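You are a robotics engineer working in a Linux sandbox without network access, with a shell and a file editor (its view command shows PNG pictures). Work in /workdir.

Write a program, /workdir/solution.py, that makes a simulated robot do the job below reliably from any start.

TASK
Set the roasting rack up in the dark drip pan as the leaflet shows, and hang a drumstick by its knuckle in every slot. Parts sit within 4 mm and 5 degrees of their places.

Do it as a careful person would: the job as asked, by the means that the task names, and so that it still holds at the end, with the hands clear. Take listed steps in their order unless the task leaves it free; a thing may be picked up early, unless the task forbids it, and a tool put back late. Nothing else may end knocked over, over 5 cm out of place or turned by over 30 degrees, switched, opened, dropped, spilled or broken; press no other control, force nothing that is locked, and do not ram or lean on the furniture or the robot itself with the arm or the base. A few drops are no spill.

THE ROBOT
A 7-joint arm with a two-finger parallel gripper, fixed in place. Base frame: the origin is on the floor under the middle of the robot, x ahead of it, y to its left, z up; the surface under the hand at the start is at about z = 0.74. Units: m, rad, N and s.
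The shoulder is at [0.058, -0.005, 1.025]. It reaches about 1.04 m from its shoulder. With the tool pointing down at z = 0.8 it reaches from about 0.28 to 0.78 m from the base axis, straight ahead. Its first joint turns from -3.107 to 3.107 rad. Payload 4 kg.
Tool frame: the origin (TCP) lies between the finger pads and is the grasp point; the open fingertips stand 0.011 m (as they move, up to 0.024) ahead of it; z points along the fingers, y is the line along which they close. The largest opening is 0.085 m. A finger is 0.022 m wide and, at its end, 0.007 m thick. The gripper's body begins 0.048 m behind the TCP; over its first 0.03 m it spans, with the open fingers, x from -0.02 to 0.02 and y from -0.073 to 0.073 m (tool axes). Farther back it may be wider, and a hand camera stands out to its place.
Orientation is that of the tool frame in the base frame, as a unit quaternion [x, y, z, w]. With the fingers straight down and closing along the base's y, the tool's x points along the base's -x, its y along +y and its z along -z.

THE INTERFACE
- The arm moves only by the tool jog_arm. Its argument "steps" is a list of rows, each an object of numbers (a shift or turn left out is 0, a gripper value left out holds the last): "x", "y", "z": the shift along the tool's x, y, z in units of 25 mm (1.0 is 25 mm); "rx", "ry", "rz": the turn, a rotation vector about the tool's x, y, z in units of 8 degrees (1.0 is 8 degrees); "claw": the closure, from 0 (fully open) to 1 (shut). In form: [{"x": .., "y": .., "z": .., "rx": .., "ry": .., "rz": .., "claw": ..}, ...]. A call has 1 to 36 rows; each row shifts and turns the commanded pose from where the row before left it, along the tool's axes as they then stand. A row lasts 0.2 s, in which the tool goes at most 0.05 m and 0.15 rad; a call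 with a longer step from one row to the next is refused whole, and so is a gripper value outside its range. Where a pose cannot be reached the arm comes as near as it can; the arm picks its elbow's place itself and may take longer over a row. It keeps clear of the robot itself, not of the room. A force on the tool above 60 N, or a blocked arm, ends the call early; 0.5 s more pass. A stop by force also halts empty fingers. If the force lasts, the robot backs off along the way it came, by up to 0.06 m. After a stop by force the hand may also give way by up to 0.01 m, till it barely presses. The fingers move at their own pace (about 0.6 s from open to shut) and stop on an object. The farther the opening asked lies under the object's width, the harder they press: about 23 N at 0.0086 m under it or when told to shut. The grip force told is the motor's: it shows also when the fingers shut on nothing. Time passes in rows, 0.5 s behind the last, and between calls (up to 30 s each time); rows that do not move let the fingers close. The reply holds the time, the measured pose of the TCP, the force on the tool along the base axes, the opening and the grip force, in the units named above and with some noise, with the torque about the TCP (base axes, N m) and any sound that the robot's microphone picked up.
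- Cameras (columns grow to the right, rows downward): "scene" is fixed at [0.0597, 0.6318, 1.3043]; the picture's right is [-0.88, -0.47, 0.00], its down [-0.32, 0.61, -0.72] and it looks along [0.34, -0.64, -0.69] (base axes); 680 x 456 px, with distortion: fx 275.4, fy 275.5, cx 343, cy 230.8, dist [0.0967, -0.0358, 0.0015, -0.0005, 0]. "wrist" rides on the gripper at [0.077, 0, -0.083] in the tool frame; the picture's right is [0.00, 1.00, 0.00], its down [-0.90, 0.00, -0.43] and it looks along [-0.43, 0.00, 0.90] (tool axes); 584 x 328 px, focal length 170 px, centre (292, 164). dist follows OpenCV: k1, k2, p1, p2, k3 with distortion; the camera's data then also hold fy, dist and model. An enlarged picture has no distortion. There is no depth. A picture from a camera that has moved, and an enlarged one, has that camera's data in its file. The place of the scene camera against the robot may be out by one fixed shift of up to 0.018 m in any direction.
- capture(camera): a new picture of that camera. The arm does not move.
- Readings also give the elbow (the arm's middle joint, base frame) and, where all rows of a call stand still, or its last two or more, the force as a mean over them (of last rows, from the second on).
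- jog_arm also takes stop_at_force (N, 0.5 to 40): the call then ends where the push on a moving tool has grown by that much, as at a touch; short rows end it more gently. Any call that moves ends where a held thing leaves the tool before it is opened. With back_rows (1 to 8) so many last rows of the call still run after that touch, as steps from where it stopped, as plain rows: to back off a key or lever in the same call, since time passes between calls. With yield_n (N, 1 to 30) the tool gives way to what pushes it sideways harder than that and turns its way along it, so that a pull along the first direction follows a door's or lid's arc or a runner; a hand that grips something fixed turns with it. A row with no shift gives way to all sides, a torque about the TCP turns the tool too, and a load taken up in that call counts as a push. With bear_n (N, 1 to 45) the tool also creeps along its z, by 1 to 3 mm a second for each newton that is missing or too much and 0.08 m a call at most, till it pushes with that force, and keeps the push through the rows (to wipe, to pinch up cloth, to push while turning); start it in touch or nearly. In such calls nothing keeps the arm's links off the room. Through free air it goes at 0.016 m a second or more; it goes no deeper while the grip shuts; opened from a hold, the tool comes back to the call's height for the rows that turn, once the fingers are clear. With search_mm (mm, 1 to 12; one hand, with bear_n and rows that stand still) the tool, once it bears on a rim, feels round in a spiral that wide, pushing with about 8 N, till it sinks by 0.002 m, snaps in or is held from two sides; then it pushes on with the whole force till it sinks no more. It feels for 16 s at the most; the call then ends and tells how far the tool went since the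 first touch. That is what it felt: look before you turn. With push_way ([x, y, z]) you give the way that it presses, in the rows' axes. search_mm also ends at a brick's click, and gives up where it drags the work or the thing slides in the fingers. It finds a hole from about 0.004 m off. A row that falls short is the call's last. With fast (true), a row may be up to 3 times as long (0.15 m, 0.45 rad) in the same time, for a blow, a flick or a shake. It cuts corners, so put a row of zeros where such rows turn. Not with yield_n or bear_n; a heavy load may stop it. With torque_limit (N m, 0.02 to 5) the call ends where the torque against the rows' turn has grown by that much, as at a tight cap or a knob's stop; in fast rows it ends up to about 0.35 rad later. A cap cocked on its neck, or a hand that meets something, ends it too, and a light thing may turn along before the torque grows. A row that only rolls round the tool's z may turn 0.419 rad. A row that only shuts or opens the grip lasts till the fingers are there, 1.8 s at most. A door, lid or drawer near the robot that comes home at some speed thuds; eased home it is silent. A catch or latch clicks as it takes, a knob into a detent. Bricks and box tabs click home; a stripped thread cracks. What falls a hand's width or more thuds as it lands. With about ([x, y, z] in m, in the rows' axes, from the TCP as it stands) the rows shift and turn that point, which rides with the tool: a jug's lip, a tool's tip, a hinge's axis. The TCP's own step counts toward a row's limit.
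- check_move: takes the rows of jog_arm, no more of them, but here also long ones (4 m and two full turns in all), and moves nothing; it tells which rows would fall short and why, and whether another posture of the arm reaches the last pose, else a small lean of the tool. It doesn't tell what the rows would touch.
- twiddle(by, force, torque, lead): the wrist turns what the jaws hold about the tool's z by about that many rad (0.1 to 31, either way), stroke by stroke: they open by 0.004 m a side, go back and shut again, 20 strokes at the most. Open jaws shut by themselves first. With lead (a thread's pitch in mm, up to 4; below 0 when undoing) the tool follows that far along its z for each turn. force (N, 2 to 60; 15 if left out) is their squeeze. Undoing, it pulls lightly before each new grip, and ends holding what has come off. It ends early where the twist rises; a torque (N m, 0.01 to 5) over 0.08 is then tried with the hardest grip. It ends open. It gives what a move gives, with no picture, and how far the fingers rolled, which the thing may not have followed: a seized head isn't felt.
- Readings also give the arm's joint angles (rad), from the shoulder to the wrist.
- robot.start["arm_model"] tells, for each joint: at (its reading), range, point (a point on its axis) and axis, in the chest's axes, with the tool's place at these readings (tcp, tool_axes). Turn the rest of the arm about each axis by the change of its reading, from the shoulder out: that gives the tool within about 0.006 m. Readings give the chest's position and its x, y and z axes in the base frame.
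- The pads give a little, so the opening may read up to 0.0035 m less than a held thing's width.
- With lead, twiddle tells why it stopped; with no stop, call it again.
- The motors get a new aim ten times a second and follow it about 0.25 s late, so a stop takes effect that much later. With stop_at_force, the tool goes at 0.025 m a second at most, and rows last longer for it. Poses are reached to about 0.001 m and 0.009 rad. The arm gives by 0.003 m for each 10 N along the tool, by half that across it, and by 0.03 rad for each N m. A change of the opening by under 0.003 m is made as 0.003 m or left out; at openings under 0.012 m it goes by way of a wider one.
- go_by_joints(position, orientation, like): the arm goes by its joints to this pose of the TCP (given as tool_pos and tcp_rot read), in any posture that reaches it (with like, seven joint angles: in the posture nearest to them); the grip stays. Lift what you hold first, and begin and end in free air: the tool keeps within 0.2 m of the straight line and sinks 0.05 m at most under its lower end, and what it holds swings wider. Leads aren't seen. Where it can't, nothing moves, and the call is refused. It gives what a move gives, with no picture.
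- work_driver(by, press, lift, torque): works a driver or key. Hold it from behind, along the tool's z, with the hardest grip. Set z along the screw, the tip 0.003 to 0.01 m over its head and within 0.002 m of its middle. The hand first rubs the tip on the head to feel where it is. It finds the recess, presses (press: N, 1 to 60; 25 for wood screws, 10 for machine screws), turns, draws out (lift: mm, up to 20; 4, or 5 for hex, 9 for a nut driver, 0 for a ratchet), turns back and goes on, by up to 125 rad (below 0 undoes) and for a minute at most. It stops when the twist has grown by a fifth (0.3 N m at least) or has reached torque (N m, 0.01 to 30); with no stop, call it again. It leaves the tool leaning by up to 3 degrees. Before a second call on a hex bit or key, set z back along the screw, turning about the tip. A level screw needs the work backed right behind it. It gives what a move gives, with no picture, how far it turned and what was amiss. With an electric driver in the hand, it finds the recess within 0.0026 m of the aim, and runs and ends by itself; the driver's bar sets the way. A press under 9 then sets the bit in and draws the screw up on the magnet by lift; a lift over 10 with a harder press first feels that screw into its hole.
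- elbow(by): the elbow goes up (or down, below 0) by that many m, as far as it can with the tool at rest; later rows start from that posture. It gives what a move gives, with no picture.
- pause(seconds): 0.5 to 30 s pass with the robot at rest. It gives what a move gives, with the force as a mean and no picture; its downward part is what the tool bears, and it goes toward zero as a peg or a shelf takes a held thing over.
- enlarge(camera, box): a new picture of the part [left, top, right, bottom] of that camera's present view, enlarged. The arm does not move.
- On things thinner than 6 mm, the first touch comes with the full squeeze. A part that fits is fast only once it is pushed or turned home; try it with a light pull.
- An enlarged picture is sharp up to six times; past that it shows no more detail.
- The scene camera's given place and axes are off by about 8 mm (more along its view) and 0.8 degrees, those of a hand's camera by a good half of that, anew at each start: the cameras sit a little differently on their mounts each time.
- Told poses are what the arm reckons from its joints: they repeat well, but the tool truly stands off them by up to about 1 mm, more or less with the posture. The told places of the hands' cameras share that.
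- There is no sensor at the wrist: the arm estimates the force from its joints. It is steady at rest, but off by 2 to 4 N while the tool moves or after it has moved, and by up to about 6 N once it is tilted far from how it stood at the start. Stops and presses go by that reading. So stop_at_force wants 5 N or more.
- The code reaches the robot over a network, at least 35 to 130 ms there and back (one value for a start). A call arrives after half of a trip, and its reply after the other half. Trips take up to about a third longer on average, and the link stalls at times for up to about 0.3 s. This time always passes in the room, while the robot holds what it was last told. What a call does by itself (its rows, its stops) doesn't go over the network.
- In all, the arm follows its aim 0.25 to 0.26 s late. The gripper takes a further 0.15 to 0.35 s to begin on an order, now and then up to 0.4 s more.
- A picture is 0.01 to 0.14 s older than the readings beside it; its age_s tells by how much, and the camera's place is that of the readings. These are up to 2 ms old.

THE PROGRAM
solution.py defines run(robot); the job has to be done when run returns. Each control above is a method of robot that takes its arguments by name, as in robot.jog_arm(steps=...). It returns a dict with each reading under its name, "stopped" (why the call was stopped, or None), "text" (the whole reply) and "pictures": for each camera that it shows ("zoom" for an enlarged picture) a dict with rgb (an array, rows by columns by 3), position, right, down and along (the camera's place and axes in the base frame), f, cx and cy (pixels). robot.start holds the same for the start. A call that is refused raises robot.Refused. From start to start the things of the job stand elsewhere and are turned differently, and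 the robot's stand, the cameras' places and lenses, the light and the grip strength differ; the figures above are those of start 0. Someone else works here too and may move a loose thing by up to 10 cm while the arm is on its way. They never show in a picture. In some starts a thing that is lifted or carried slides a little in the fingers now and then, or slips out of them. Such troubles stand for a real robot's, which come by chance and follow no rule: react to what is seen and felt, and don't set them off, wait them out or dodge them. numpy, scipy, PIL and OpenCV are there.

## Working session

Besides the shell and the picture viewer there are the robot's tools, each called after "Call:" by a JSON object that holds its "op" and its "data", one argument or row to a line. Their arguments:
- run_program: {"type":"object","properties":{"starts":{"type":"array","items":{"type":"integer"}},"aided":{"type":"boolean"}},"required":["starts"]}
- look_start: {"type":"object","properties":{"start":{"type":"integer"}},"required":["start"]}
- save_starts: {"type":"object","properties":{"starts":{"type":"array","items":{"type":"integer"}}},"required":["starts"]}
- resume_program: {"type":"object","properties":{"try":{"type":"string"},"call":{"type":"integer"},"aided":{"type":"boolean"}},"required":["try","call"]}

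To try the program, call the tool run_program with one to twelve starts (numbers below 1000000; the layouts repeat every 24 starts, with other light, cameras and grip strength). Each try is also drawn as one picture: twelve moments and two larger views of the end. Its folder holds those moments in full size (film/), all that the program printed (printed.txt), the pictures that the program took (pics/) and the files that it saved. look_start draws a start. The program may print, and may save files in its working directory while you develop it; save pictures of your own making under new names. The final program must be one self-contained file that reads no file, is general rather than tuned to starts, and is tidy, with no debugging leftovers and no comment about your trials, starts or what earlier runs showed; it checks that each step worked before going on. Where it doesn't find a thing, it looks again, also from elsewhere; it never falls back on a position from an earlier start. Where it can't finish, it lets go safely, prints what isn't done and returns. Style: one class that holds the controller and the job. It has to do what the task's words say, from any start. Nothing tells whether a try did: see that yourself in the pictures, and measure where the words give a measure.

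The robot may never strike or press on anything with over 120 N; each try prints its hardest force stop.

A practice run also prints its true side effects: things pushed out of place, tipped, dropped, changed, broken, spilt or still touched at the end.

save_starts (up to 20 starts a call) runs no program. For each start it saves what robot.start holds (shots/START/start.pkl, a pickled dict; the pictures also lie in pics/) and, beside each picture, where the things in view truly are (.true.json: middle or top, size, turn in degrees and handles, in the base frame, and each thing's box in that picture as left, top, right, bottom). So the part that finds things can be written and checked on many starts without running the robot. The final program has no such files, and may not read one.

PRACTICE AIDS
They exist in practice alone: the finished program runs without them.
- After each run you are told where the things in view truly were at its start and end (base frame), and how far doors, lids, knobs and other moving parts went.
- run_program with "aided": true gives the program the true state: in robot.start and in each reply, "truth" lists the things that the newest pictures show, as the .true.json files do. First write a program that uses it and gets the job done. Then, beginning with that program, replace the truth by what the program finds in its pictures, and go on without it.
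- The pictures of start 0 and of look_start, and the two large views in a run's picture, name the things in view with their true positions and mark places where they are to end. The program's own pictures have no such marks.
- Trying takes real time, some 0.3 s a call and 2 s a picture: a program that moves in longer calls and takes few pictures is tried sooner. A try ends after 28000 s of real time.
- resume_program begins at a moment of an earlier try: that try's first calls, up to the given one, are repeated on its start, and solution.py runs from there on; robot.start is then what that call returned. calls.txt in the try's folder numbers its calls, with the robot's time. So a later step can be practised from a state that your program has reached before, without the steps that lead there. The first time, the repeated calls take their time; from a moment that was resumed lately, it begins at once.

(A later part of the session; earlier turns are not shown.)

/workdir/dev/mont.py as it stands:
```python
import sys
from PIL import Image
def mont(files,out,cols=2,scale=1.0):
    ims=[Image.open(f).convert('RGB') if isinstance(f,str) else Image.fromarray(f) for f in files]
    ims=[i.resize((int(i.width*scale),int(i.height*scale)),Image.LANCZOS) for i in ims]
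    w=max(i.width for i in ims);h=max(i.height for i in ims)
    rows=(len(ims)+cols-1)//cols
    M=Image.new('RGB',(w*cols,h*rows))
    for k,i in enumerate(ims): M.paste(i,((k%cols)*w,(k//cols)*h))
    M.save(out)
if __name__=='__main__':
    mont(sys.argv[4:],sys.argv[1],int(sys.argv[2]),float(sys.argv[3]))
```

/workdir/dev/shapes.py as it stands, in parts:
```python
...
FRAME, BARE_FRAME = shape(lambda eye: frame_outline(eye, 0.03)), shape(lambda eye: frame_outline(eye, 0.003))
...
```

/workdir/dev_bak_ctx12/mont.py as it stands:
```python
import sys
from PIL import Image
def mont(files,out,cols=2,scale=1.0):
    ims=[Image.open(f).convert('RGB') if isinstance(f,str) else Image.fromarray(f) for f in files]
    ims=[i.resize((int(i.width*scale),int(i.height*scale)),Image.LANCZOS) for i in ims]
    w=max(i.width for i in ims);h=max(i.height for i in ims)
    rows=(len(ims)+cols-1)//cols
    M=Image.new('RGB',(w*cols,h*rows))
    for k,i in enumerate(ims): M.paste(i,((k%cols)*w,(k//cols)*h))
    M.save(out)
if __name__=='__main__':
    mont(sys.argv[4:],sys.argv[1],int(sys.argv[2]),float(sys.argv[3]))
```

View /workdir/m1.png

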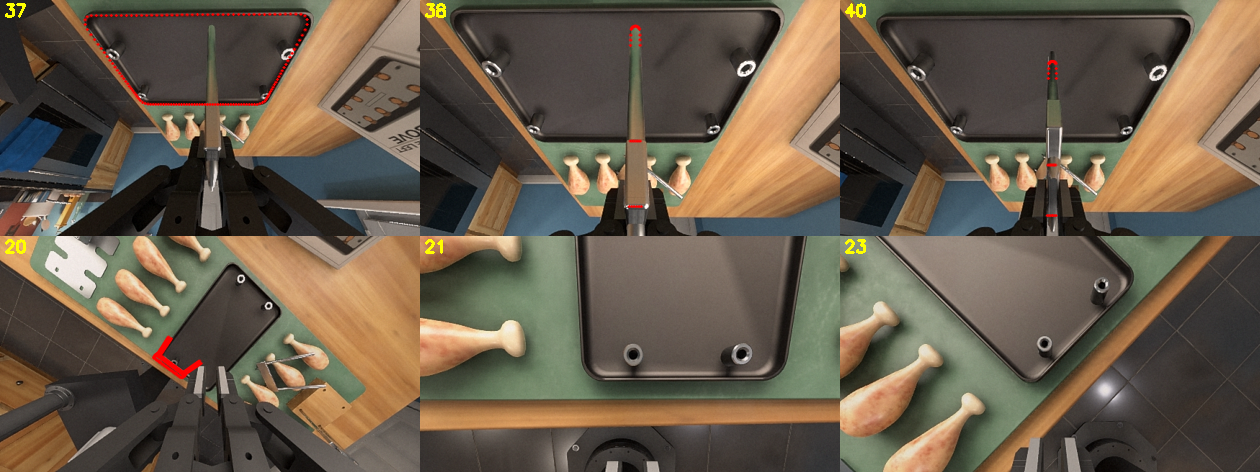

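```bash
cd /workdir; cat dev/vis.py; cat dev/off.py; cat dev/t_drop3.py
```

```text
# ---------------------------------------------------------------- seeing
MM_DEGREES = np.repeat([0.001, np.pi / 180], 3)
REACHES = (0.008, 0.005, 0.003, 0.002, 0.0015)
WIDE_REACHES = (0.014, 0.01, 0.006, 0.003, 0.002)


def project(view, points):
    """Pixels and depths of points."""
    q = carry(inv(view.pose), points)
    depth = np.maximum(q[..., 2], 0.005)
    x, y = q[..., 0] / depth, q[..., 1] / depth
    if view.dist is not None:
        k1, k2, p1, p2 = view.dist[:4]
        r = np.minimum(x * x + y * y, 2.5)
        gain = 1 + k1 * r + k2 * r * r
        x, y = x * gain + 2 * p1 * x * y + p2 * (r + 2 * x * x), y * gain + 2 * p2 * x * y + p1 * (r + 2 * y * y)
    return np.stack([x, y], -1) * view.f + view.centre, depth


def sample(image, pixels):
    return cv2.remap(image, pixels.astype(np.float32), None, cv2.INTER_LINEAR)


def make_view(picture, mount=np.eye(4), cover=()):
    """A picture with its camera's pose and the mask of what the convex point sets of cover leave free."""
    told = shift(*picture["position"])
    told[:3, :3] = Rotation.from_matrix(np.column_stack([picture[k] for k in ("right", "down", "along")])).as_matrix()
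    image = cv2.GaussianBlur(np.float32(picture["rgb"]), (0, 0), 0.8)
    view = SimpleNamespace(told=told, pose=told @ mount, image=image, f=picture["f"], dist=picture.get("dist"),
                           centre=np.array([picture["cx"], picture["cy"]]) - 0.5, free=np.zeros(image.shape[:2], np.float32))
    view.free[2:-2, 2:-2] = 1
    hide(view, cover)
    return view


def hide(view, cover):
    for points in cover:
        hull = cv2.convexHull(np.int32(project(view, points)[0]))
        cv2.fillConvexPoly(view.free, hull, 0)
        cv2.polylines(view.free, [hull], True, 0, 3 + int(view.f / 60))


def edges(view, thing, T, reach):
    """For each visible point of a shape's outline at T: the best edge within reach (m) across the outline."""
    points, along = thing.outline(carry(inv(T), view.pose[:3, 3]))
    if not len(points):
        return None
    pixels, depth = project(view, carry(T, points))
    seen = (sample(view.free, pixels[None])[0] > 0.99) & (depth > 0.02)
    points, pixels, depth = points[seen], pixels[seen], depth[seen]
    if not len(points):
        return None
    along = unit(project(view, carry(T, points + 1e-4 * along[seen]))[0] - pixels)
    out = along[:, ::-1] * (-1, 1)
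    reach = np.maximum(reach * view.f / depth, 1.5)[:, None]
    steps = np.arange(-int(reach.max()) - 3, int(reach.max()) + 4)
    lines = pixels[:, None] + steps[:, None] * out[:, None]
    colours = sum(sample(view.image, lines + k * along[:, None]) for k in (-2, -1, 0, 1, 2)) / 5
    change = colours[:, :-2] - colours[:, 2:]
    strength = np.linalg.norm(change, axis=2) if thing.tint is None else np.maximum(change @ thing.tint, 0)
    before, middle, after = strength[:, :-2], strength[:, 1:-1], strength[:, 2:]
    steps = steps[2:-2]
    peaks = (middle >= before) & (middle > after) & (np.abs(steps) <= reach) & (sample(view.free, lines[:, 2:-2]) > 0.99)
    worth = peaks * middle * np.exp(-(steps / reach) ** 2)
    best = np.arange(len(points)), worth.argmax(1)
    offset = steps[best[1]] + (after - before)[best] / np.maximum(2 * (2 * middle - before - after)[best], 1e-6) * peaks[best]
    weight = np.clip(peaks[best] * middle[best] / (0.06 * (colours[:, 2:-2][best].mean(1) + 40)) - 0.4, 0, 1)
    return SimpleNamespace(view=view, points=points, out=out, goal=(pixels * out).sum(1) + offset, offset=offset,
                           weight=weight, per_metre=view.f / depth)


def fit(views, thing, T, spread, reaches=REACHES):
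    """Moves T till the shape's outline lies on the pictures' edges. Gives the pose and the share of the outline that does.

    spread tells how far T may be out: three shifts (mm) and three turns (degrees) in its own axes.
    """
    spread = spread * MM_DEGREES
    by = np.zeros(6)
    for reach in reaches:
        found = [e for e in (edges(view, thing, T @ twist(by * spread), reach) for view in views) if e]
        if sum(len(e.points) for e in found) < 8:
            return T, 0.0
        weight = np.concatenate([e.weight for e in found])
        scale = np.concatenate([np.maximum(reach * e.per_metre / 4, 0.6) for e in found])

        def misses(by):
            at = T @ twist(by * spread)
            return np.concatenate([(project(e.view, carry(at, e.points))[0] * e.out).sum(1) - e.goal for e in found]) / scale

        miss = misses(by)
        slope = np.column_stack([(misses(by + 0.01 * d) - miss) / 0.01 for d in np.eye(6)])
        step = np.zeros(6)
        for _ in range(4):
            weighed = slope.T * weight / (1 + (miss + slope @ step) ** 2) * min(1, 25 / len(miss))
            step = -np.linalg.solve(weighed @ slope + np.eye(6), weighed @ miss + by)
        by += step
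    return T @ twist(by * spread), (weight * (np.abs(misses(by)) < 1.6)).mean()


def search(view, thing, T, region, half, yaws, count=4, cell=0.003):
    """Likely poses of a shape that lies like T, only elsewhere within half (x, y) of region and turned by one of yaws."""
    points, along = thing.outline(carry(inv(T), T[:3, 3] + UP))
    points, along = carry(T, points) - T[:3, 3], along @ T[:3, :3].T
    radius = int(np.abs(points[:, :2]).max() * 1.15 / cell) + 3
    x, y = (cell * np.arange(-int(h / cell) - radius, int(h / cell) + radius + 1) for h in half)
    grid = carry(region, np.dstack([*np.meshgrid(x, y), np.zeros((len(y), len(x)))]))
    grid[..., 2] = T[2, 3] + points[:, 2].mean()
    pixels, depth = project(view, grid)
    blur = max(0.4 * cell * view.f / np.median(depth), 0.3)
    top = np.log(sample(cv2.GaussianBlur(view.image, (0, 0), blur), pixels) + 40)
    change = (cv2.Sobel(top, -1, 1, 0) + 1j * cv2.Sobel(top, -1, 0, 1)) / 4
    field = (change ** 2).sum(2)
    field = field / (np.abs(field) + 0.015) * (cv2.erode(sample(view.free, pixels), np.ones((3, 3))) > 0.99)
    field = cv2.GaussianBlur(np.float32(np.dstack([field.real, field.imag])), (0, 0), 0.7)
    scores = []
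    for yaw in yaws:
        R = (inv(region) @ turn(UP, yaw))[:2, :3]
        spots, way = np.rint(points @ R.T / cell).astype(int) + radius, unit(along @ R.T) @ (1, 1j)
        stencil = np.zeros((2 * radius + 1,) * 2 + (2,), np.float32)
        np.add.at(stencil, (spots[:, 1], spots[:, 0]), -np.c_[(way ** 2).real, (way ** 2).imag] / len(spots))
        scores.append(cv2.matchTemplate(field, stencil, cv2.TM_CCORR))
    best, which = np.max(scores, 0), np.argmax(scores, 0)
    poses = []
    for _ in range(count):
        row, column = np.unravel_index(best.argmax(), best.shape)
        place = np.r_[grid[row + radius, column + radius, :2], T[2, 3]]
        poses.append(shift(*place) @ turn(UP, yaws[which[row, column]]) @ moved(T, -T[:3, 3]))
        cv2.circle(best, (int(column), int(row)), int(0.025 / cell), -1, -1)
    return poses


def best_fit(views, thing, guesses, spread, reaches=REACHES):
    """The fit, of those from several guesses, that puts the most of the outline on edges."""
    def worth(found):
        visible = [edges(view, thing, found[0], reaches[-1]) for view in views]
        return found[1] * sum(len(e.points) for e in visible if e) ** 0.5

    return max((fit(views, thing, T, spread, reaches) for T in guesses), key=worth)


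def around(*poses):
    """These poses and their neighbours: guesses that keep a fit from settling on some stronger edge beside the right one."""
    return [T @ shift(x, y) for T in poses for x in (0, -0.004, 0.004) for y in (0, -0.004, 0.004, -0.008, 0.008)]


def tilted(T, centre, about_x, about_y):
    """Poses like T, tilted about a point in its own axes by these degrees, round two level axes."""
    level = pose(carry(T, centre), UP, T[:3, 0])
    return [level @ turn(X, a) @ turn(Y, b) @ inv(level) @ T for a, b in itertools.product(about_x, about_y)]


def fit_stick(view, guesses, spread, reaches):
    """The best fit of a drumstick, whichever of its sides is up."""
    stick = best_fit([view], STICKS[0], guesses, spread, reaches)[0]
    return max((fit([view], thing, stick, spread, reaches) for thing in STICKS), key=lambda found: found[1])


def colour_at(view, points):
    """The middling colour at the points that the view shows, or black."""
    pixels = project(view, points)[0][None]
    seen = sample(view.free, pixels) > 0.99
    return np.median(sample(view.image, pixels)[seen], axis=0) if seen.any() else np.zeros(3)


def is_flesh(view, points):
    red, green, blue = colour_at(view, points)
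    return red > 90 and red >= green and red > 1.04 * blue


def shows(view, points):
    pixels, depth = project(view, points)
    return ((sample(view.free, pixels[None])[0] > 0.99) & (depth > 0.02)).mean()


def find_socket(view, T, reach):
    """The pixel of the middle of a socket's bright ring within reach (mm) of T, or None."""
    border = int(2 * reach)
    x, y = np.meshgrid(*2 * [np.arange(-20 - border, 21 + border) * 0.0005])
    pixels = project(view, carry(T, np.dstack([x, y, 0 * x])))[0]
    radius = np.hypot(x, y)[border:-border, border:-border]
    ring = np.float32((radius > 0.0045) & (radius < 0.008))
    match = cv2.matchTemplate(np.log(sample(view.image, pixels).mean(2) + 40), ring, cv2.TM_CCOEFF_NORMED)
    _, score, _, (column, row) = cv2.minMaxLoc(match)
    free = sample(view.free, pixels)[row:row + 41, column:column + 41].min() > 0.99
    return pixels[row + 20, column + 20] if free and score > 0.4 else None


def fit_pan(views, guess, loose=0.0):
    """The pan's pose by its sockets, the change of the camera's mount (if that is loose), and how many sockets agree."""
    marks = []
    for view in views:
        rim, score = fit([view], RIM, guess, (8, 8, 8 * loose, 0, 0, 2), WIDE_REACHES)
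        pixels = [find_socket(view, rim @ shift(*socket), 6 + 5 * loose) if score > 0.4 else None for socket in SOCKETS]
        marks += [(view, socket, pixel) for socket, pixel in zip(SOCKETS, pixels) if pixel is not None]
    if len(marks) < 2:
        return guess, np.eye(4), 0
    spread = np.r_[np.array((5, 5, 5, 0.6, 0.6, 0.6)) * loose, 50, 50, loose, 0, 0, 10] * np.tile(MM_DEGREES, 2)

    def poses(by):
        return guess @ twist((by * spread)[6:]), twist((by * spread)[:6])

    def misses(by):
        """In units of half a millimetre."""
        pan, mount = poses(by)
        out = []
        for view, socket, pixel in marks:
            at, depth = project(view, carry(view.pose @ inv(view.pose @ mount) @ pan, socket))
            out += list((at - pixel) * depth / view.f / 0.0005)
        return np.r_[out, by]

    found = least_squares(misses, np.zeros(12), loss="soft_l1")
    return *poses(found.x), (np.linalg.norm(found.fun[:-12].reshape(-1, 2), axis=1) < 5).sum()

# offline: exec this; S(run, call) gives a RackBuilder with that saved state
__name__='x'; exec(open('/workdir/dev/see.py').read()); exec(open('/workdir/dev/job.py').read())
def S(D,call):
    s=RackBuilder.__new__(RackBuilder); s.leaflet=None; s.__dict__.update(pickle.loads(D['states'][call])); s.held=None; s.tool=np.eye(4); s.width=.05; return s
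run.__globals__['MAXP']=22
rng=np.random.default_rng(int(s.robot.start['pictures']['wrist']['rgb'].sum()))
done=set()
real=any(t['name']=='dark drip pan' and np.hypot(t['centre'][0]-.512,t['centre'][1]-.31)<.003 for t in s.robot.start['truth'])
if real: done={0,1,-1}
def drop(name,how):
    log('DROP',name,how,1000*carry(inv(s.pan),s.tool[:3,3]))
    s.release(s.width+0.008); s.robot.pause(seconds=1); s.grip(0.01); s.way_out=moved(s.tool,0.06*UP)
    raise RuntimeError('(drop)')
h0,p0=s.hold_over_pan,s.seat_plate
def hold(end):
    if end not in done:
        done.add(end); k=rng.integers(5)
        if k<2: s.travel(between(s.tool,s.pan@shift(-0.043,0.02,0.06)@s.held.grasp,rng.uniform(.05,.95)))
        else:
            h0(end)
            if k>2: s.jog(between(s.tool,s.pan@shift(0,end*.122,SEAT+.065)@s.held.grasp,rng.uniform(.3,1)))
        drop('frame',k)
    h0(end)
def seat():
    if 0 not in done:
        done.add(0); s.go(moved(s.tool,(s.pan[2,3]+0.2-s.tool[2,3])*UP))
        b=s.pan@shift(0,0,.18)@(np.eye(4) if (s.tool@inv(s.held.grasp))[:3,1]@s.pan[:3,1]>0 else turn(UP,180))@s.held.grasp
        part=rng.uniform(0.25,1); s.travel(between(s.tool,b,part)); drop('plate',part)
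    return p0()
s.hold_over_pan,s.seat_plate=hold,seat
ok=all(s.attempt(*a) for a in [("pan", s.survey), ("far", s.set_frame, 1), ("near", s.set_frame, -1), ("plate", s.set_plate)]); s.let_go(); print('OK' if ok else 'FAILED')
```

```bash
cd /workdir; cat dev/shapes.py; cat dev/log.py | sed -n 1,119p
```

```text
# ---------------------------------------------------------------- the things
# A shape gives its outline, as points and tangents, for an eye's place in its own axes. Its tint, if it has one, is the
# colour by which it stands out from what lies round it.

def trace(line, step=0.004):
    """Evenly spaced points and tangents of a line through given points."""
    line = np.array(line, float)
    line = np.c_[line, np.zeros((len(line), 3 - line.shape[1]))]
    run = np.r_[0, np.cumsum(np.linalg.norm(np.diff(line, axis=0), axis=1))]
    marks = np.linspace(0, run[-1], 2 * max(int(run[-1] / step), 1) + 1)[1::2]
    behind, points, ahead = (np.column_stack([np.interp(marks + d, run, c) for c in line.T]) for d in (-3e-4, 0, 3e-4))
    return points, unit(ahead - behind)


def arc(x, y, start, end, count=9):
    angles = np.radians(np.linspace(start, end, count))
    return np.c_[x * np.cos(angles), y * np.sin(angles)]


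def oval(x, y, radius, centre, step):
    """A level rectangle with these half sizes and round corners, anticlockwise."""
    ring = np.vstack([arc(radius, radius, 90 * k, 90 * k + 90) + (a * (x - radius), b * (y - radius))
                      for k, (a, b) in enumerate(((1, 1), (-1, 1), (-1, -1), (1, -1)))])
    points, along = trace([*ring, ring[0]], step)
    return points + centre, along


def joined(*lines):
    return tuple(np.vstack(part) for part in zip(*lines))


def box_edges(low, high, eye, step):
    """The edges of a box that the eye sees."""
    ends, lines = np.array([low, high]), []
    facing = np.array([eye < ends[0], eye > ends[1]])
    for k, m, n in itertools.product(range(3), (0, 1), (0, 1)):
        i, j = (k + 1) % 3, (k + 2) % 3
        if facing[m, i] or facing[n, j]:
            line = ends.copy()
            line[:, i], line[:, j] = ends[m, i], ends[n, j]
            lines.append(trace(line, step))
    return lines


def shape(outline, tint=None):
    return SimpleNamespace(outline=outline if callable(outline) else lambda eye: outline, tint=tint)


# The pan's origin is under its middle, on the board.
BOARD = 0.752
SOCKETS = np.array([(x, y, 0.0295) for x in (-0.042, 0.042) for y in (-0.122, 0.122)])
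PAN_BOX = ((-0.085, -0.1425, 0), (0.085, 0.1425, 0.02))
PAN_BOXES = [((-0.085, -0.1425, 0), (0.085, 0.1425, 0.002)),
             *(((x, -0.1425, 0), (x + 0.01, 0.1425, 0.02)) for x in (-0.085, 0.075)),
             *(((-0.085, y, 0), (0.085, y + 0.01, 0.02)) for y in (-0.1425, 0.1325))]
RIM = shape(oval(0.0827, 0.1394, 0.0174, (0, 0, 0.0186), 0.006), tint=(-0.58, -0.58, -0.58))

# The pan starts in the middle of the board, which gives the axes for these.
TOP_BOXES = [((-0.44, -0.16, -0.1), (0.44, 0.16, 0)), ((-1, -0.3, -0.1), (1, 1, -0.012))]
LEAFLET_ZONE = shift(0, 0.176) @ turn(X, -17), (-0.32, 0, 0), (0.32, 0.2, 0.27)

# The leaflet's origin is in the middle of its lower edge, from which its face leans back.
LEAFLET_LEAN, LEAFLET_BOX = turn(X, -20), ((-0.23, -0.008, 0), (0.23, 0.2, 0.29))
LEAFLET = shape(trace(carry(LEAFLET_LEAN, [(-0.21, 0, 0.1), (-0.21, 0, 0), (0.21, 0, 0), (0.21, 0, 0.1)]), 0.008),
                tint=(-0.5, 0, 1.2))

# The stand's origin is in the middle of its top, a frame's between its feet.
STAND_BOX = ((-0.0575, -0.0575, -0.03), (0.0575, 0.0575, 0))
STAND_HOLES = joined(*(oval(0.004, 0.004, 0.004, (x, y, 0), 0.003) for x in (-0.042, 0.042) for y in (-0.04, 0.04)))
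STAND = shape(lambda eye: joined(*box_edges(*STAND_BOX, eye, 0.005), STAND_HOLES))
FRAME_BOXES = [((-0.049, -0.0035, 0.097), (0.049, 0.0035, 0.133)),
               ((-0.045, -0.003, 0), (-0.039, 0.003, 0.097)), ((0.039, -0.003, 0), (0.045, 0.003, 0.097))]


def rod_sides(eye, x, radius, low, high):
    """The sides of a pair of upright rods at x and -x."""
    feet = [(a * x, 0, 0) + b * radius * unit(np.cross(UP, eye - (a * x, 0, 0))) for a in (-1, 1) for b in (-1, 1)]
    return [trace([foot + low * UP, foot + high * UP], 0.003) for foot in feet]


def frame_outline(eye, sunk):
    """The bar, the pins, and the legs but for the length that is sunk in holes."""
    bar = box_edges((-0.048, -0.0031, 0.099), (0.048, 0.0031, 0.1212), eye, 0.003)
    return joined(*bar, *rod_sides(eye, 0.042, 0.003, sunk, 0.092), *rod_sides(eye, 0.03, 0.002, 0.124, 0.129))


def feet_outline(eye):
    tip = np.c_[arc(0.003, 0.003, -70, 70), np.zeros(9)]
    tips = [trace(carry(pose(foot, eye - foot, -UP), tip), 0.0006) for foot in ((-0.042, 0, 0.003), (0.042, 0, 0.003))]
    return joined(*tips, *rod_sides(eye, 0.042, 0.003, 0.003, 0.022))


FRAME, BARE_FRAME = shape(lambda eye: frame_outline(eye, 0.03)), shape(lambda eye: frame_outline(eye, 0.003))
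FRAME_FEET = shape(feet_outline)
FRAME_MIDDLE = (0, 0, 0.08)
FRAME_BODY = np.vstack([np.linspace(*corners(*box).reshape(4, 2, 3).swapaxes(0, 1), 4).reshape(-1, 3) for box in FRAME_BOXES])
FRAME_END = shape(joined(trace(arc(0.003, 0.003, 105, 255) - (0.042, 0), 0.0006),
                         *(trace([(-0.042, y, 0.002), (-0.042, y, 0.022)], 0.005) for y in (-0.003, 0.003)),
                         *(trace([(-0.0485, -0.002, z), (-0.0485, 0.002, z)], 0.0006) for z in (0.099, 0.122))))

# The plate's origin is in the middle of its upper face.
SLOTS = (0.084, 0.028, -0.028, -0.084)
PLATE_BOXES = [((-0.055, -0.135, -0.003), (0.055, 0.135, 0)), ((-0.006, -0.035, 0), (0.006, 0.035, 0.022))]


def plate_edge(side):
    line = [(0, -0.135), *(arc(0.008, 0.008, -90, 0) + (0.047, -0.127))]
    for y in sorted(SLOTS):
        line += [(0.055, y - 0.012), (0.049, y - 0.008), *(arc(0.008, 0.008, 270, 90) + (0.028, y)),
                 (0.049, y + 0.008), (0.055, y + 0.012)]
    return trace(side * np.array([*line, *(arc(0.008, 0.008, 0, 90) + (0.047, 0.127)), (0, 0.135)]))


PLATE = shape(joined(plate_edge(1), plate_edge(-1),
                     *(oval(0.0036, 0.0052, 0.003, (x, y, 0), 0.003) for x in (-0.03, 0.03) for y in (-0.122, 0.122))))

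# A drumstick's origin is in its belly, with z toward the knuckle, whose top lies BONE away.
# Its profile: distance from that top, half width (x), half thickness (y), bend of the middle line (x).
BONE = 0.081
DRUM = np.array([(0, 1, 4, 8.5, 13, 17, 23, 34, 42, 51, 59, 68, 77, 85, 93, 101, 108, 114, 120, 123),
                 (4, 9.6, 12.7, 13.5, 11.3, 6.9, 5.9, 7.5, 10, 13.2, 15.9, 18.5, 20.9, 22.3, 22.6, 22.1, 20.9, 18.8, 14.5, 5),
                 (3, 7.3, 9.4, 10, 9.2, 6.4, 5.8, 7, 9.2, 12.1, 15.2, 17.9, 19.5, 20.1, 20.1, 19.8, 19, 17.2, 12.5, 4.5),
                 (0, 0, 0, 0, 0, 0, 0, 0, -0.3, -0.9, -1.7, -2.4, -2.4, -1.9, -1.2, -0.4, 0.6, 1.1, 1.1, 1.1)]).T / 1000
DRUM_RINGS, DRUM_SLOPES = trace(DRUM[:, :2], 0.0003)
SKIN = np.vstack([np.c_[arc(a, b, 0, 330, 12) + (c, 0), np.full(12, BONE - d)] for d, a, b, c in DRUM])
SPINE, KNUCKLE_AT = np.outer(np.linspace(-0.03, 0.05, 9), UP), shift(0, 0, BONE - 0.0085)
LYING, UPRIGHT = shift(0, 0, 0.02) @ turn(X, 96), shift(0, 0, DRUM[-1, 0] - BONE)
GIRTH = shape(oval(0.0215, 0.0215, 0.0215, (0, 0, 0), 0.003))


def stick_outline(eye):
    d, a = DRUM_RINGS[:, :2].T
    b, c = (np.interp(d, DRUM[:, 0], DRUM[:, k]) for k in (2, 3))
    flare = DRUM_SLOPES[:, 1] / DRUM_SLOPES[:, 0] / a
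    facing = (c - eye[0]) / a - 1j * eye[1] / b
    cosine = (flare * (d + eye[2] - BONE) - 1) / np.abs(facing)
    angle = np.angle(facing) + np.outer((1, -1), np.arccos(np.clip(cosine, -1, 1)))
    points = np.stack(np.broadcast_arrays(c + a * np.cos(angle), b * np.sin(angle), BONE - d), -1)
    normals = np.stack(np.broadcast_arrays(np.cos(angle) / a, np.sin(angle) / b, flare), -1)
    points, normals = (v[:, np.abs(cosine) < 1].reshape(-1, 3) for v in (points, normals))
    spacing = np.interp(points[1:, 2], (-0.035, -0.025, 0.055, 0.065), (0.0012, 0.003, 0.003, 0.001))
    run = np.cumsum(np.linalg.norm(np.diff(points, axis=0), axis=1) / spacing)
    kept = np.unique(run.astype(int), return_index=True)[1] + 1
    return points[kept], unit(np.cross(eye - points, normals))[kept]


def knuckle_shape(*radii):
    ring = np.c_[arc(1, 1, 0, 360, 37), np.zeros(37)]
    return shape(lambda eye: trace(carry(pose((0, 0, 0), eye / radii, X), ring) * radii, 0.002), tint=(-0.3, 1.4, 0.5))


def rolled_stick(degrees, tint=None):
    T = turn(UP, degrees)
    return shape(lambda eye: [carry(T, part) for part in stick_outline(carry(inv(T), eye))], tint)


def settled(stick, boxes):
    """The pose in which a drumstick at about this place comes to rest on level boxes."""
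    poses = []
    for pitch in range(66, 115, 2):
        T = pose(stick[:3, 3], stick[:3, 2] * (1, 1, 0), np.cross(UP, stick[:3, 2])) @ turn(X, pitch - 90)
        rises = []
        for frame, low, high in boxes:
            q = carry(inv(frame) @ T, SKIN)
            rises.append((high[2] - q[((q[:, :2] > low[:2]) & (q[:, :2] < high[:2])).all(1), 2]).max(initial=-0.02))
        poses.append(moved(T, max(rises) * UP))
    return min(poses, key=lambda T: carry(T, 0.002 * UP)[2])


STICKS = [rolled_stick(degrees) for degrees in (0, 180, 90)]
BRIGHT_STICK = rolled_stick(0, tint=(1.2, 0, 0.2))
KNUCKLES = [knuckle_shape(length, 0.00965, 0.0085) for length in (0.0143, 0.0137)]



# ======================= DEV ONLY
import pickle,sys,time,traceback,builtins
LOG=open('log.txt','w'); np.set_printoptions(precision=1,suppress=True,linewidth=200)
def log(*a): builtins.print(*a,file=LOG,flush=True)
PRINTS=[]
def print(*a):
    PRINTS.append(' '.join(map(str,a))); log('PRINT',*a)
    if len(PRINTS)>globals().get("MAXP",14): raise KeyboardInterrupt
def truepose(t):
    c=np.array(t['centre'],float); T=shift(*c)@turn(UP,t['yaw']); n=t['name']
    if 'drumstick' in n and 'leaf' not in n: return T@turn(X,t['tilt'])@shift(0,0,0.0615-BONE)
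    return T@shift(0,0,-.015 if 'pan' in n else -.0665 if 'leg' in n else -.0095 if 'plate' in n else .015 if 'stand' in n else 0)
def er(A,B):
    return min((untwist(inv(A)@B@turn(UP,a))/MM_DEGREES for a in(0,180)),key=lambda e:np.abs(e[3:]).sum())
_fit,_best,_fitpan=fit,best_fit,fit_pan; DEPTH=[0]; J=[None]
NAMES={id(v):k for k,v in list(globals().items()) if isinstance(v,SimpleNamespace)}; NAMES.update({id(v):'STICK' for v in STICKS+[BRIGHT_STICK]}); NAMES.update({id(v):'KNUCKLE' for v in KNUCKLES})
TRUE={'LEAFLET':'none','RIM':'dark drip pan','STAND':'frame stand','FRAME':'steel leg frame','FRAME_END':'steel leg frame','BARE_FRAME':'steel leg frame','FRAME_FEET':'steel leg frame','PLATE':'slotted steel plate','STICK':'chicken drumstick','KNUCKLE':'chicken drumstick'}
def report(views,thing,T,s,extra='',a=()):
    n=NAMES[id(thing)]; v=views[-1]; ts=[truepose(t)@(KNUCKLE_AT if n=='KNUCKLE' else np.eye(4)) for t in getattr(v,'truth',None) or [] if t['name']==TRUE[n]]
    if hasattr(v,'k'): J[0].fits.append((v.k,n,T,s))
    who=sys._getframe(2).f_code.co_name
    if who in('spot_sticks','fit_lying_sticks','fit_upright_sticks','fit_pan','fit_stick','<genexpr>') and n in('STICK','RIM') or (who=='see_knuckle' and (s<.35 or len(a)>1 and a[-1][0]<.002)): return
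    log('    fit',getattr(v,'k','-'),n,who,'%.2f'%s,er(min(ts,key=lambda A:gap(A,T)[0]),T) if ts else T[:3,3]*1000,extra)
def fit(views,thing,T,*a):
    r=_fit(views,thing,T,*a)
    if not DEPTH[0]: report(views,thing,*r)
    return r
def best_fit(views,thing,*a):
    DEPTH[0]+=1; r=_best(views,thing,*a); DEPTH[0]-=1; report(views,thing,*r,a=a); return r
_fs=fit_stick
def fit_stick(view,*a):
    DEPTH[0]+=1; r=_fs(view,*a); DEPTH[0]-=1; report([view],STICKS[0],*r); return r
def fit_pan(views,guess,loose=0.):
    r=_fitpan(views,guess,loose); report(views,RIM,r[0],r[2],untwist(r[1])/MM_DEGREES if loose else ''); return r
class Dev(RackBuilder):
    def read(s,reply):
        s.truth=reply.get('truth') or getattr(s,'truth',None); s.clock=reply['clock']; s.force=reply.get('gripper_force')
        s.calls=getattr(s,'calls',0)+1
        if reply.get('stopped') or reply.get('sound'): log('    STOP',s.clock,reply.get('stopped'),reply.get('sound',''))
        return super().read(reply)
    def look(s,*a,**k):
        v=super().look(*a,**k); v.truth=s.robot.last.get('truth'); v.k=len(s.pics); p=dict(s.robot.last['pictures'].get('zoom') or s.robot.last['pictures']['wrist'])
        p['jpg']=cv2.imencode('.png',p.pop('rgb'))[1]; p.update(T=s.tool,w=s.width,truth=v.truth,mount=s.mount,who=sys._getframe(1).f_code.co_name,call=s.robot.n); s.pics.append(p)
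        if v.truth:
            for t in v.truth:
                same=[o for o in s.seen if o['name']==t['name']]
                if same and t['centre'][2]<.8 and not s.held and min(np.linalg.norm(np.subtract(o['centre'],t['centre'])) for o in same)>.012 and ('drumstick' not in t['name'] or len(same)>=8): log('    MOVED',t['name'],t['centre'],t['yaw'],t['tilt'])
            s.seen+=[t for t in v.truth if t not in s.seen]
        return v
    def spot_sticks(s,v):
        super().spot_sticks(v); ts=[truepose(t) for t in v.truth or [] if t['name']=='chicken drumstick' and t['centre'][2]<.82]
        log('    sticks',v.k,len(s.lying),'true',len(ts),[int(1000*min(gap(T,A)[0] for A in s.lying)) for T in ts] if s.lying else '')
    def inspect(s):
        super().inspect(); log('    knuckles',*['%d,%d:'%(a,b*1000)+'%.1f/%.0f'%(1000*abs(K[0,3]),(np.degrees(np.arctan2(K[1,0],K[0,0]))+45)%180-45) for (a,b),K in s.hung.items()])
    def take(s,*a):
        super().take(*a); log('    took w %.1f F %s'%(s.width*1000,s.force))
    def measure_stick(s,v):
        super().measure_stick(v); log('    inhand',untwist(BELLY.grasp@inv(s.held.grasp))/MM_DEGREES)
    def plan_hang(s,side,y):
        p=super().plan_hang(side,y); d=p.down; S=inv(s.plate)@d@inv(s.held.grasp); log('    plan tilt %.0f roll %.0f m %.2f'%(np.degrees(np.arccos(S[2,2])),np.degrees(np.arcsin(S[1,1])),posture(s.arm,p.way)[1])); return p
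    def grip(s,w):
        super().grip(w)
        if sys._getframe(1).f_code.co_name=='nudge' and s.force>3: log('    pinch w %.1f F %s'%(s.width*1000,s.force))
    def plan_pick(s,*a):
        p=super().plan_pick(*a); log('    pick',np.rint(1000*carry(inv(s.pan),p.stick[:3,3])),'handy' if p.handy else 'belly' if p.hold is BELLY else 'shank','lean %.0f spare %.1f'%(np.degrees(np.arccos(-p.down[2,2])),p.spare*1000)); return p
    def plan_frame(s,*a):
        f,h=super().plan_frame(*a); log('    hold',[x is h for x in FRAME_HOLDS].index(True),np.rint(1000*carry(inv(s.pan),f[:3,3]))); return f,h
    def get_clear(s,room,points,*a):
        c=clearance(room,carry(s.tool,points))
        if c<.005 or a: log('    CLEAR %.1f'%(c*1000),a)
        super().get_clear(room,points,*a)
    def check_plate(s):
        o=super().check_plate(); log('    plate off',o/MM_DEGREES); return o
def wrap(n):
    f=getattr(Dev,n)
    def g(s,*a,**k):
        log(n,[round(float(x),3) for x in a if isinstance(x,(int,float))],'t=%.0f call=%d'%(s.clock,s.robot.n)); 
        if n in('set_frame','set_plate','hang','set_knuckle','centre_plate'): s.states[s.robot.n]=pickle.dumps({k:getattr(s,k) for k in STATE})
        return f(s,*a,**k)
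    setattr(Dev,n,g)
STATE='leaflet arm lens camera mount board pan stand plate spare_frames frames lying hung built'.split()
for n in 'survey set_frame pick_frame seat_frame set_plate pick_plate seat_plate hang set_knuckle nudge centre_plate put_down recover'.split(): wrap(n)
class Proxy:
    def __init__(s,r): s.r=r; s.n=0; s.start=r.start; s.Refused=r.Refused
    def __getattr__(s,n):
        def f(**k):
            s.n+=1
            try: s.last=getattr(s.r,n)(**k)
            except s.Refused as e: log('    REFUSED',n,str(e)[:40],np.round(J[0].joints,2).tolist(),np.round(k.get('like',0),2).tolist(),bool(J[0].held)); raise
            return s.last
        return f
def run(robot):
    t=time.time(); s=Dev.__new__(Dev); J[0]=s; s.pics=[]; s.fits=[]; s.seen=[]; s.states={}
    try:
        if 'RESUME' in globals():
            s.robot=Proxy(robot); s.robot.n=RESUME[1]; s.held=s.way_out=None; s.parted_at=np.eye(4); s.built=True; s.leaflet=None; s.upset=s.none_left=False; s.patience=30; s.__dict__.update(pickle.loads(RESUME[0])); s.read(robot.start); exec(RESUME[2],dict(globals(),s=s))
        elif 'CODE' in globals(): s.__init__(Proxy(robot)); exec(CODE,dict(globals(),s=s))
        else: s.__init__(Proxy(robot)); s.build()
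    except KeyboardInterrupt: pass
    except Exception: builtins.print(traceback.format_exc())
    finally:
        builtins.print(' | '.join(p.replace('Trouble with ','') for p in PRINTS)[:400])
        log('END t=%.0f calls=%d pics=%d real=%.0f cpu=%.0f'%(s.clock,s.robot.n,len(s.pics),time.time()-t,time.process_time()))
        pickle.dump(dict(pics=s.pics,fits=s.fits,states=s.states),open('ex.pkl','wb'))
_jog=Dev.jog
def jog(s,*w,**k):
    r=_jog(s,*w,**k); who=sys._getframe(1).f_code.co_name
    if who in('level_frame','take_anew','seat_frame') and k.get('stop_at_force'): log('    touch',who,'%.1f'%((s.tool[2,3]-w[-1][2,3]-.005)*1000),bool(r),s.robot.last['wrist_force'])
    return r
Dev.jog=jog
_go=Dev.go
def go(s,*w,**k):
    q=s.joints; T=s.tool
    try: _go(s,*w,**k)
    except RuntimeError as e:
        log('    SHORT',sys._getframe(1).f_code.co_name,'asked',untwist(inv(T)@w[-1])/MM_DEGREES,'left',untwist(inv(s.tool)@w[-1])/MM_DEGREES,np.round(q,2).tolist(),np.round(s.joints,2).tolist(),s.robot.last['text'][:600].replace('\n',' ')); raise
Dev.go=go
```

```bash
cd /workdir; cat dev/see.py; grep -l "BARE_FRAME find_fallen" runs/*/log.txt | while read f; do echo $f $(grep -c "BARE_FRAME find_fallen" $f); done; ls runs/051_start16/pics | head -80 | tr '\n' ' '
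```

```text
# see.py RUN cols scale k1 k2 ... : pictures of a dev run with their fits drawn
import pickle,sys,glob
for f in ('geo','shapes','vis','arm'): exec(open('/workdir/dev/%s.py'%f).read())
sys.path.insert(0,'/workdir/dev')
from mont import mont
np.set_printoptions(precision=2,suppress=True,linewidth=170)
def load(r): return pickle.load(open(sorted(glob.glob('/workdir/runs/%s*/ex.pkl'%r))[-1],'rb'))
def V(p,mount=None,hand=True):
    p=dict(p,rgb=cv2.imdecode(p['jpg'],1))
    v=make_view(p,p['mount'] if mount is None else mount,[carry(p['T'],[(x,*q) for x in sp for q in o]) for o,sp in hand_parts(p['w'])[:12]] if hand else []); v.rgb=p['rgb']; v.truth=p['truth']; return v
STICK=STICKS[0]; KNUCKLE=KNUCKLES[0]
def draw(v,items,scale=1):
    im=cv2.resize(v.rgb,None,fx=scale,fy=scale,interpolation=cv2.INTER_CUBIC)
    for k,(sh,T) in enumerate(items):
        p,_=sh.outline(carry(inv(T),v.pose[:3,3]))
        if len(p):
          for q in (project(v,carry(T,p))[0]+.5)*scale-.5:
            if np.abs(q).max()<5000: cv2.circle(im,tuple(np.int32(q*8).tolist()),7,((255,0,0),(0,0,255),(255,0,255))[k%3],-1,cv2.LINE_AA,3)
    return im
def truepose(t):
    c=np.array(t['centre'],float); T=shift(*c)@turn(UP,t['yaw']); n=t['name']
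    if 'drumstick' in n and 'leaf' not in n: return T@turn(X,t['tilt'])@shift(0,0,0.0615-BONE)
    return T@shift(0,0,-.015 if 'pan' in n else -.0665 if 'leg' in n else -.0095 if 'plate' in n else .015 if 'stand' in n else 0)
def truth(v,name): return [truepose(t) for t in v.truth if t['name']==name]
def er(A,B): return min((untwist(inv(A)@B@turn(UP,a))/MM_DEGREES for a in(0,180)),key=lambda e:np.abs(e[3:]).sum())
if __name__=='__main__':
    ims=[]; D=None
    for k in sys.argv[4:]:
        if D is None or ':' in k: D=load(k.split(':')[0] if ':' in k else sys.argv[1])
        k=int(k.split(':')[-1]); im=draw(V(D['pics'][k]),[(globals()[n],T) for j,n,T,s in D['fits'] if j==k and s>.3],float(sys.argv[3]))
        cv2.putText(im,str(k),(4,16),0,.55,(255,255,0),2); ims.append(im)
    mont(ims,'/workdir/m1.png',int(sys.argv[2]),1)
runs/025_start24/log.txt 10
runs/025_start25/log.txt 16
runs/025_start27/log.txt 51
runs/025_start34/log.txt 4
runs/026_start30/log.txt 75
runs/028_start30/log.txt 8
runs/037_start72/log.txt 4
runs/039_start81/log.txt 44
runs/040_start100/log.txt 4
runs/041_start81/log.txt 4
runs/041_start97/log.txt 16
runs/042_start81/log.txt 20
runs/044_start105/log.txt 4
runs/044_start82/log.txt 4
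runs/052_start150/log.txt 79
runs/052_start151/log.txt 16
runs/052_start152/log.txt 34
runs/052_start153/log.txt 19
runs/052_start154/log.txt 69
runs/052_start155/log.txt 25
runs/052_start168/log.txt 24
runs/052_start169/log.txt 27
runs/052_start170/log.txt 61
000_scene.json 000_scene.png 000_wrist.json 000_wrist.png 001_scene.json 001_scene.png 004_wrist.json 004_wrist.png 005_zoom.json 005_zoom.png 007_zoom.json 007_zoom.png 008_wrist.json 008_wrist.png 011_zoom.json 011_zoom.png 014_zoom.json 014_zoom.png 017_zoom.json 017_zoom.png 019_zoom.json 019_zoom.png 020_wrist.json 020_wrist.png 023_wrist.json 023_wrist.png 027_zoom.json 027_zoom.png 037_wrist.json 037_wrist.png 038_zoom.json 038_zoom.png 042_zoom.json 042_zoom.png 045_wrist.json 045_wrist.png 047_wrist.json 047_wrist.png 050_wrist.json 050_wrist.png 052_wrist.json 052_wrist.png 055_wrist.json 055_wrist.png 058_zoom.json 058_zoom.png 060_zoom.json 060_zoom.png 063_zoom.json 063_zoom.png 065_zoom.json 065_zoom.png 068_zoom.json 068_zoom.png 070_wrist.json 070_wrist.png 073_wrist.json 073_wrist.png 076_wrist.json 076_wrist.png 078_wrist.json 078_wrist.png 080_wrist.json 080_wrist.png 083_zoom.json 083_zoom.png 085_zoom.json 085_zoom.png 088_zoom.json 088_zoom.png 090_zoom.json 090_zoom.png 093_zoom.json 093_zoom.png 095_wrist.json 095_wrist.png 097_wrist.json 097_wrist.png 100_wrist.json 100_wrist.png 
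```

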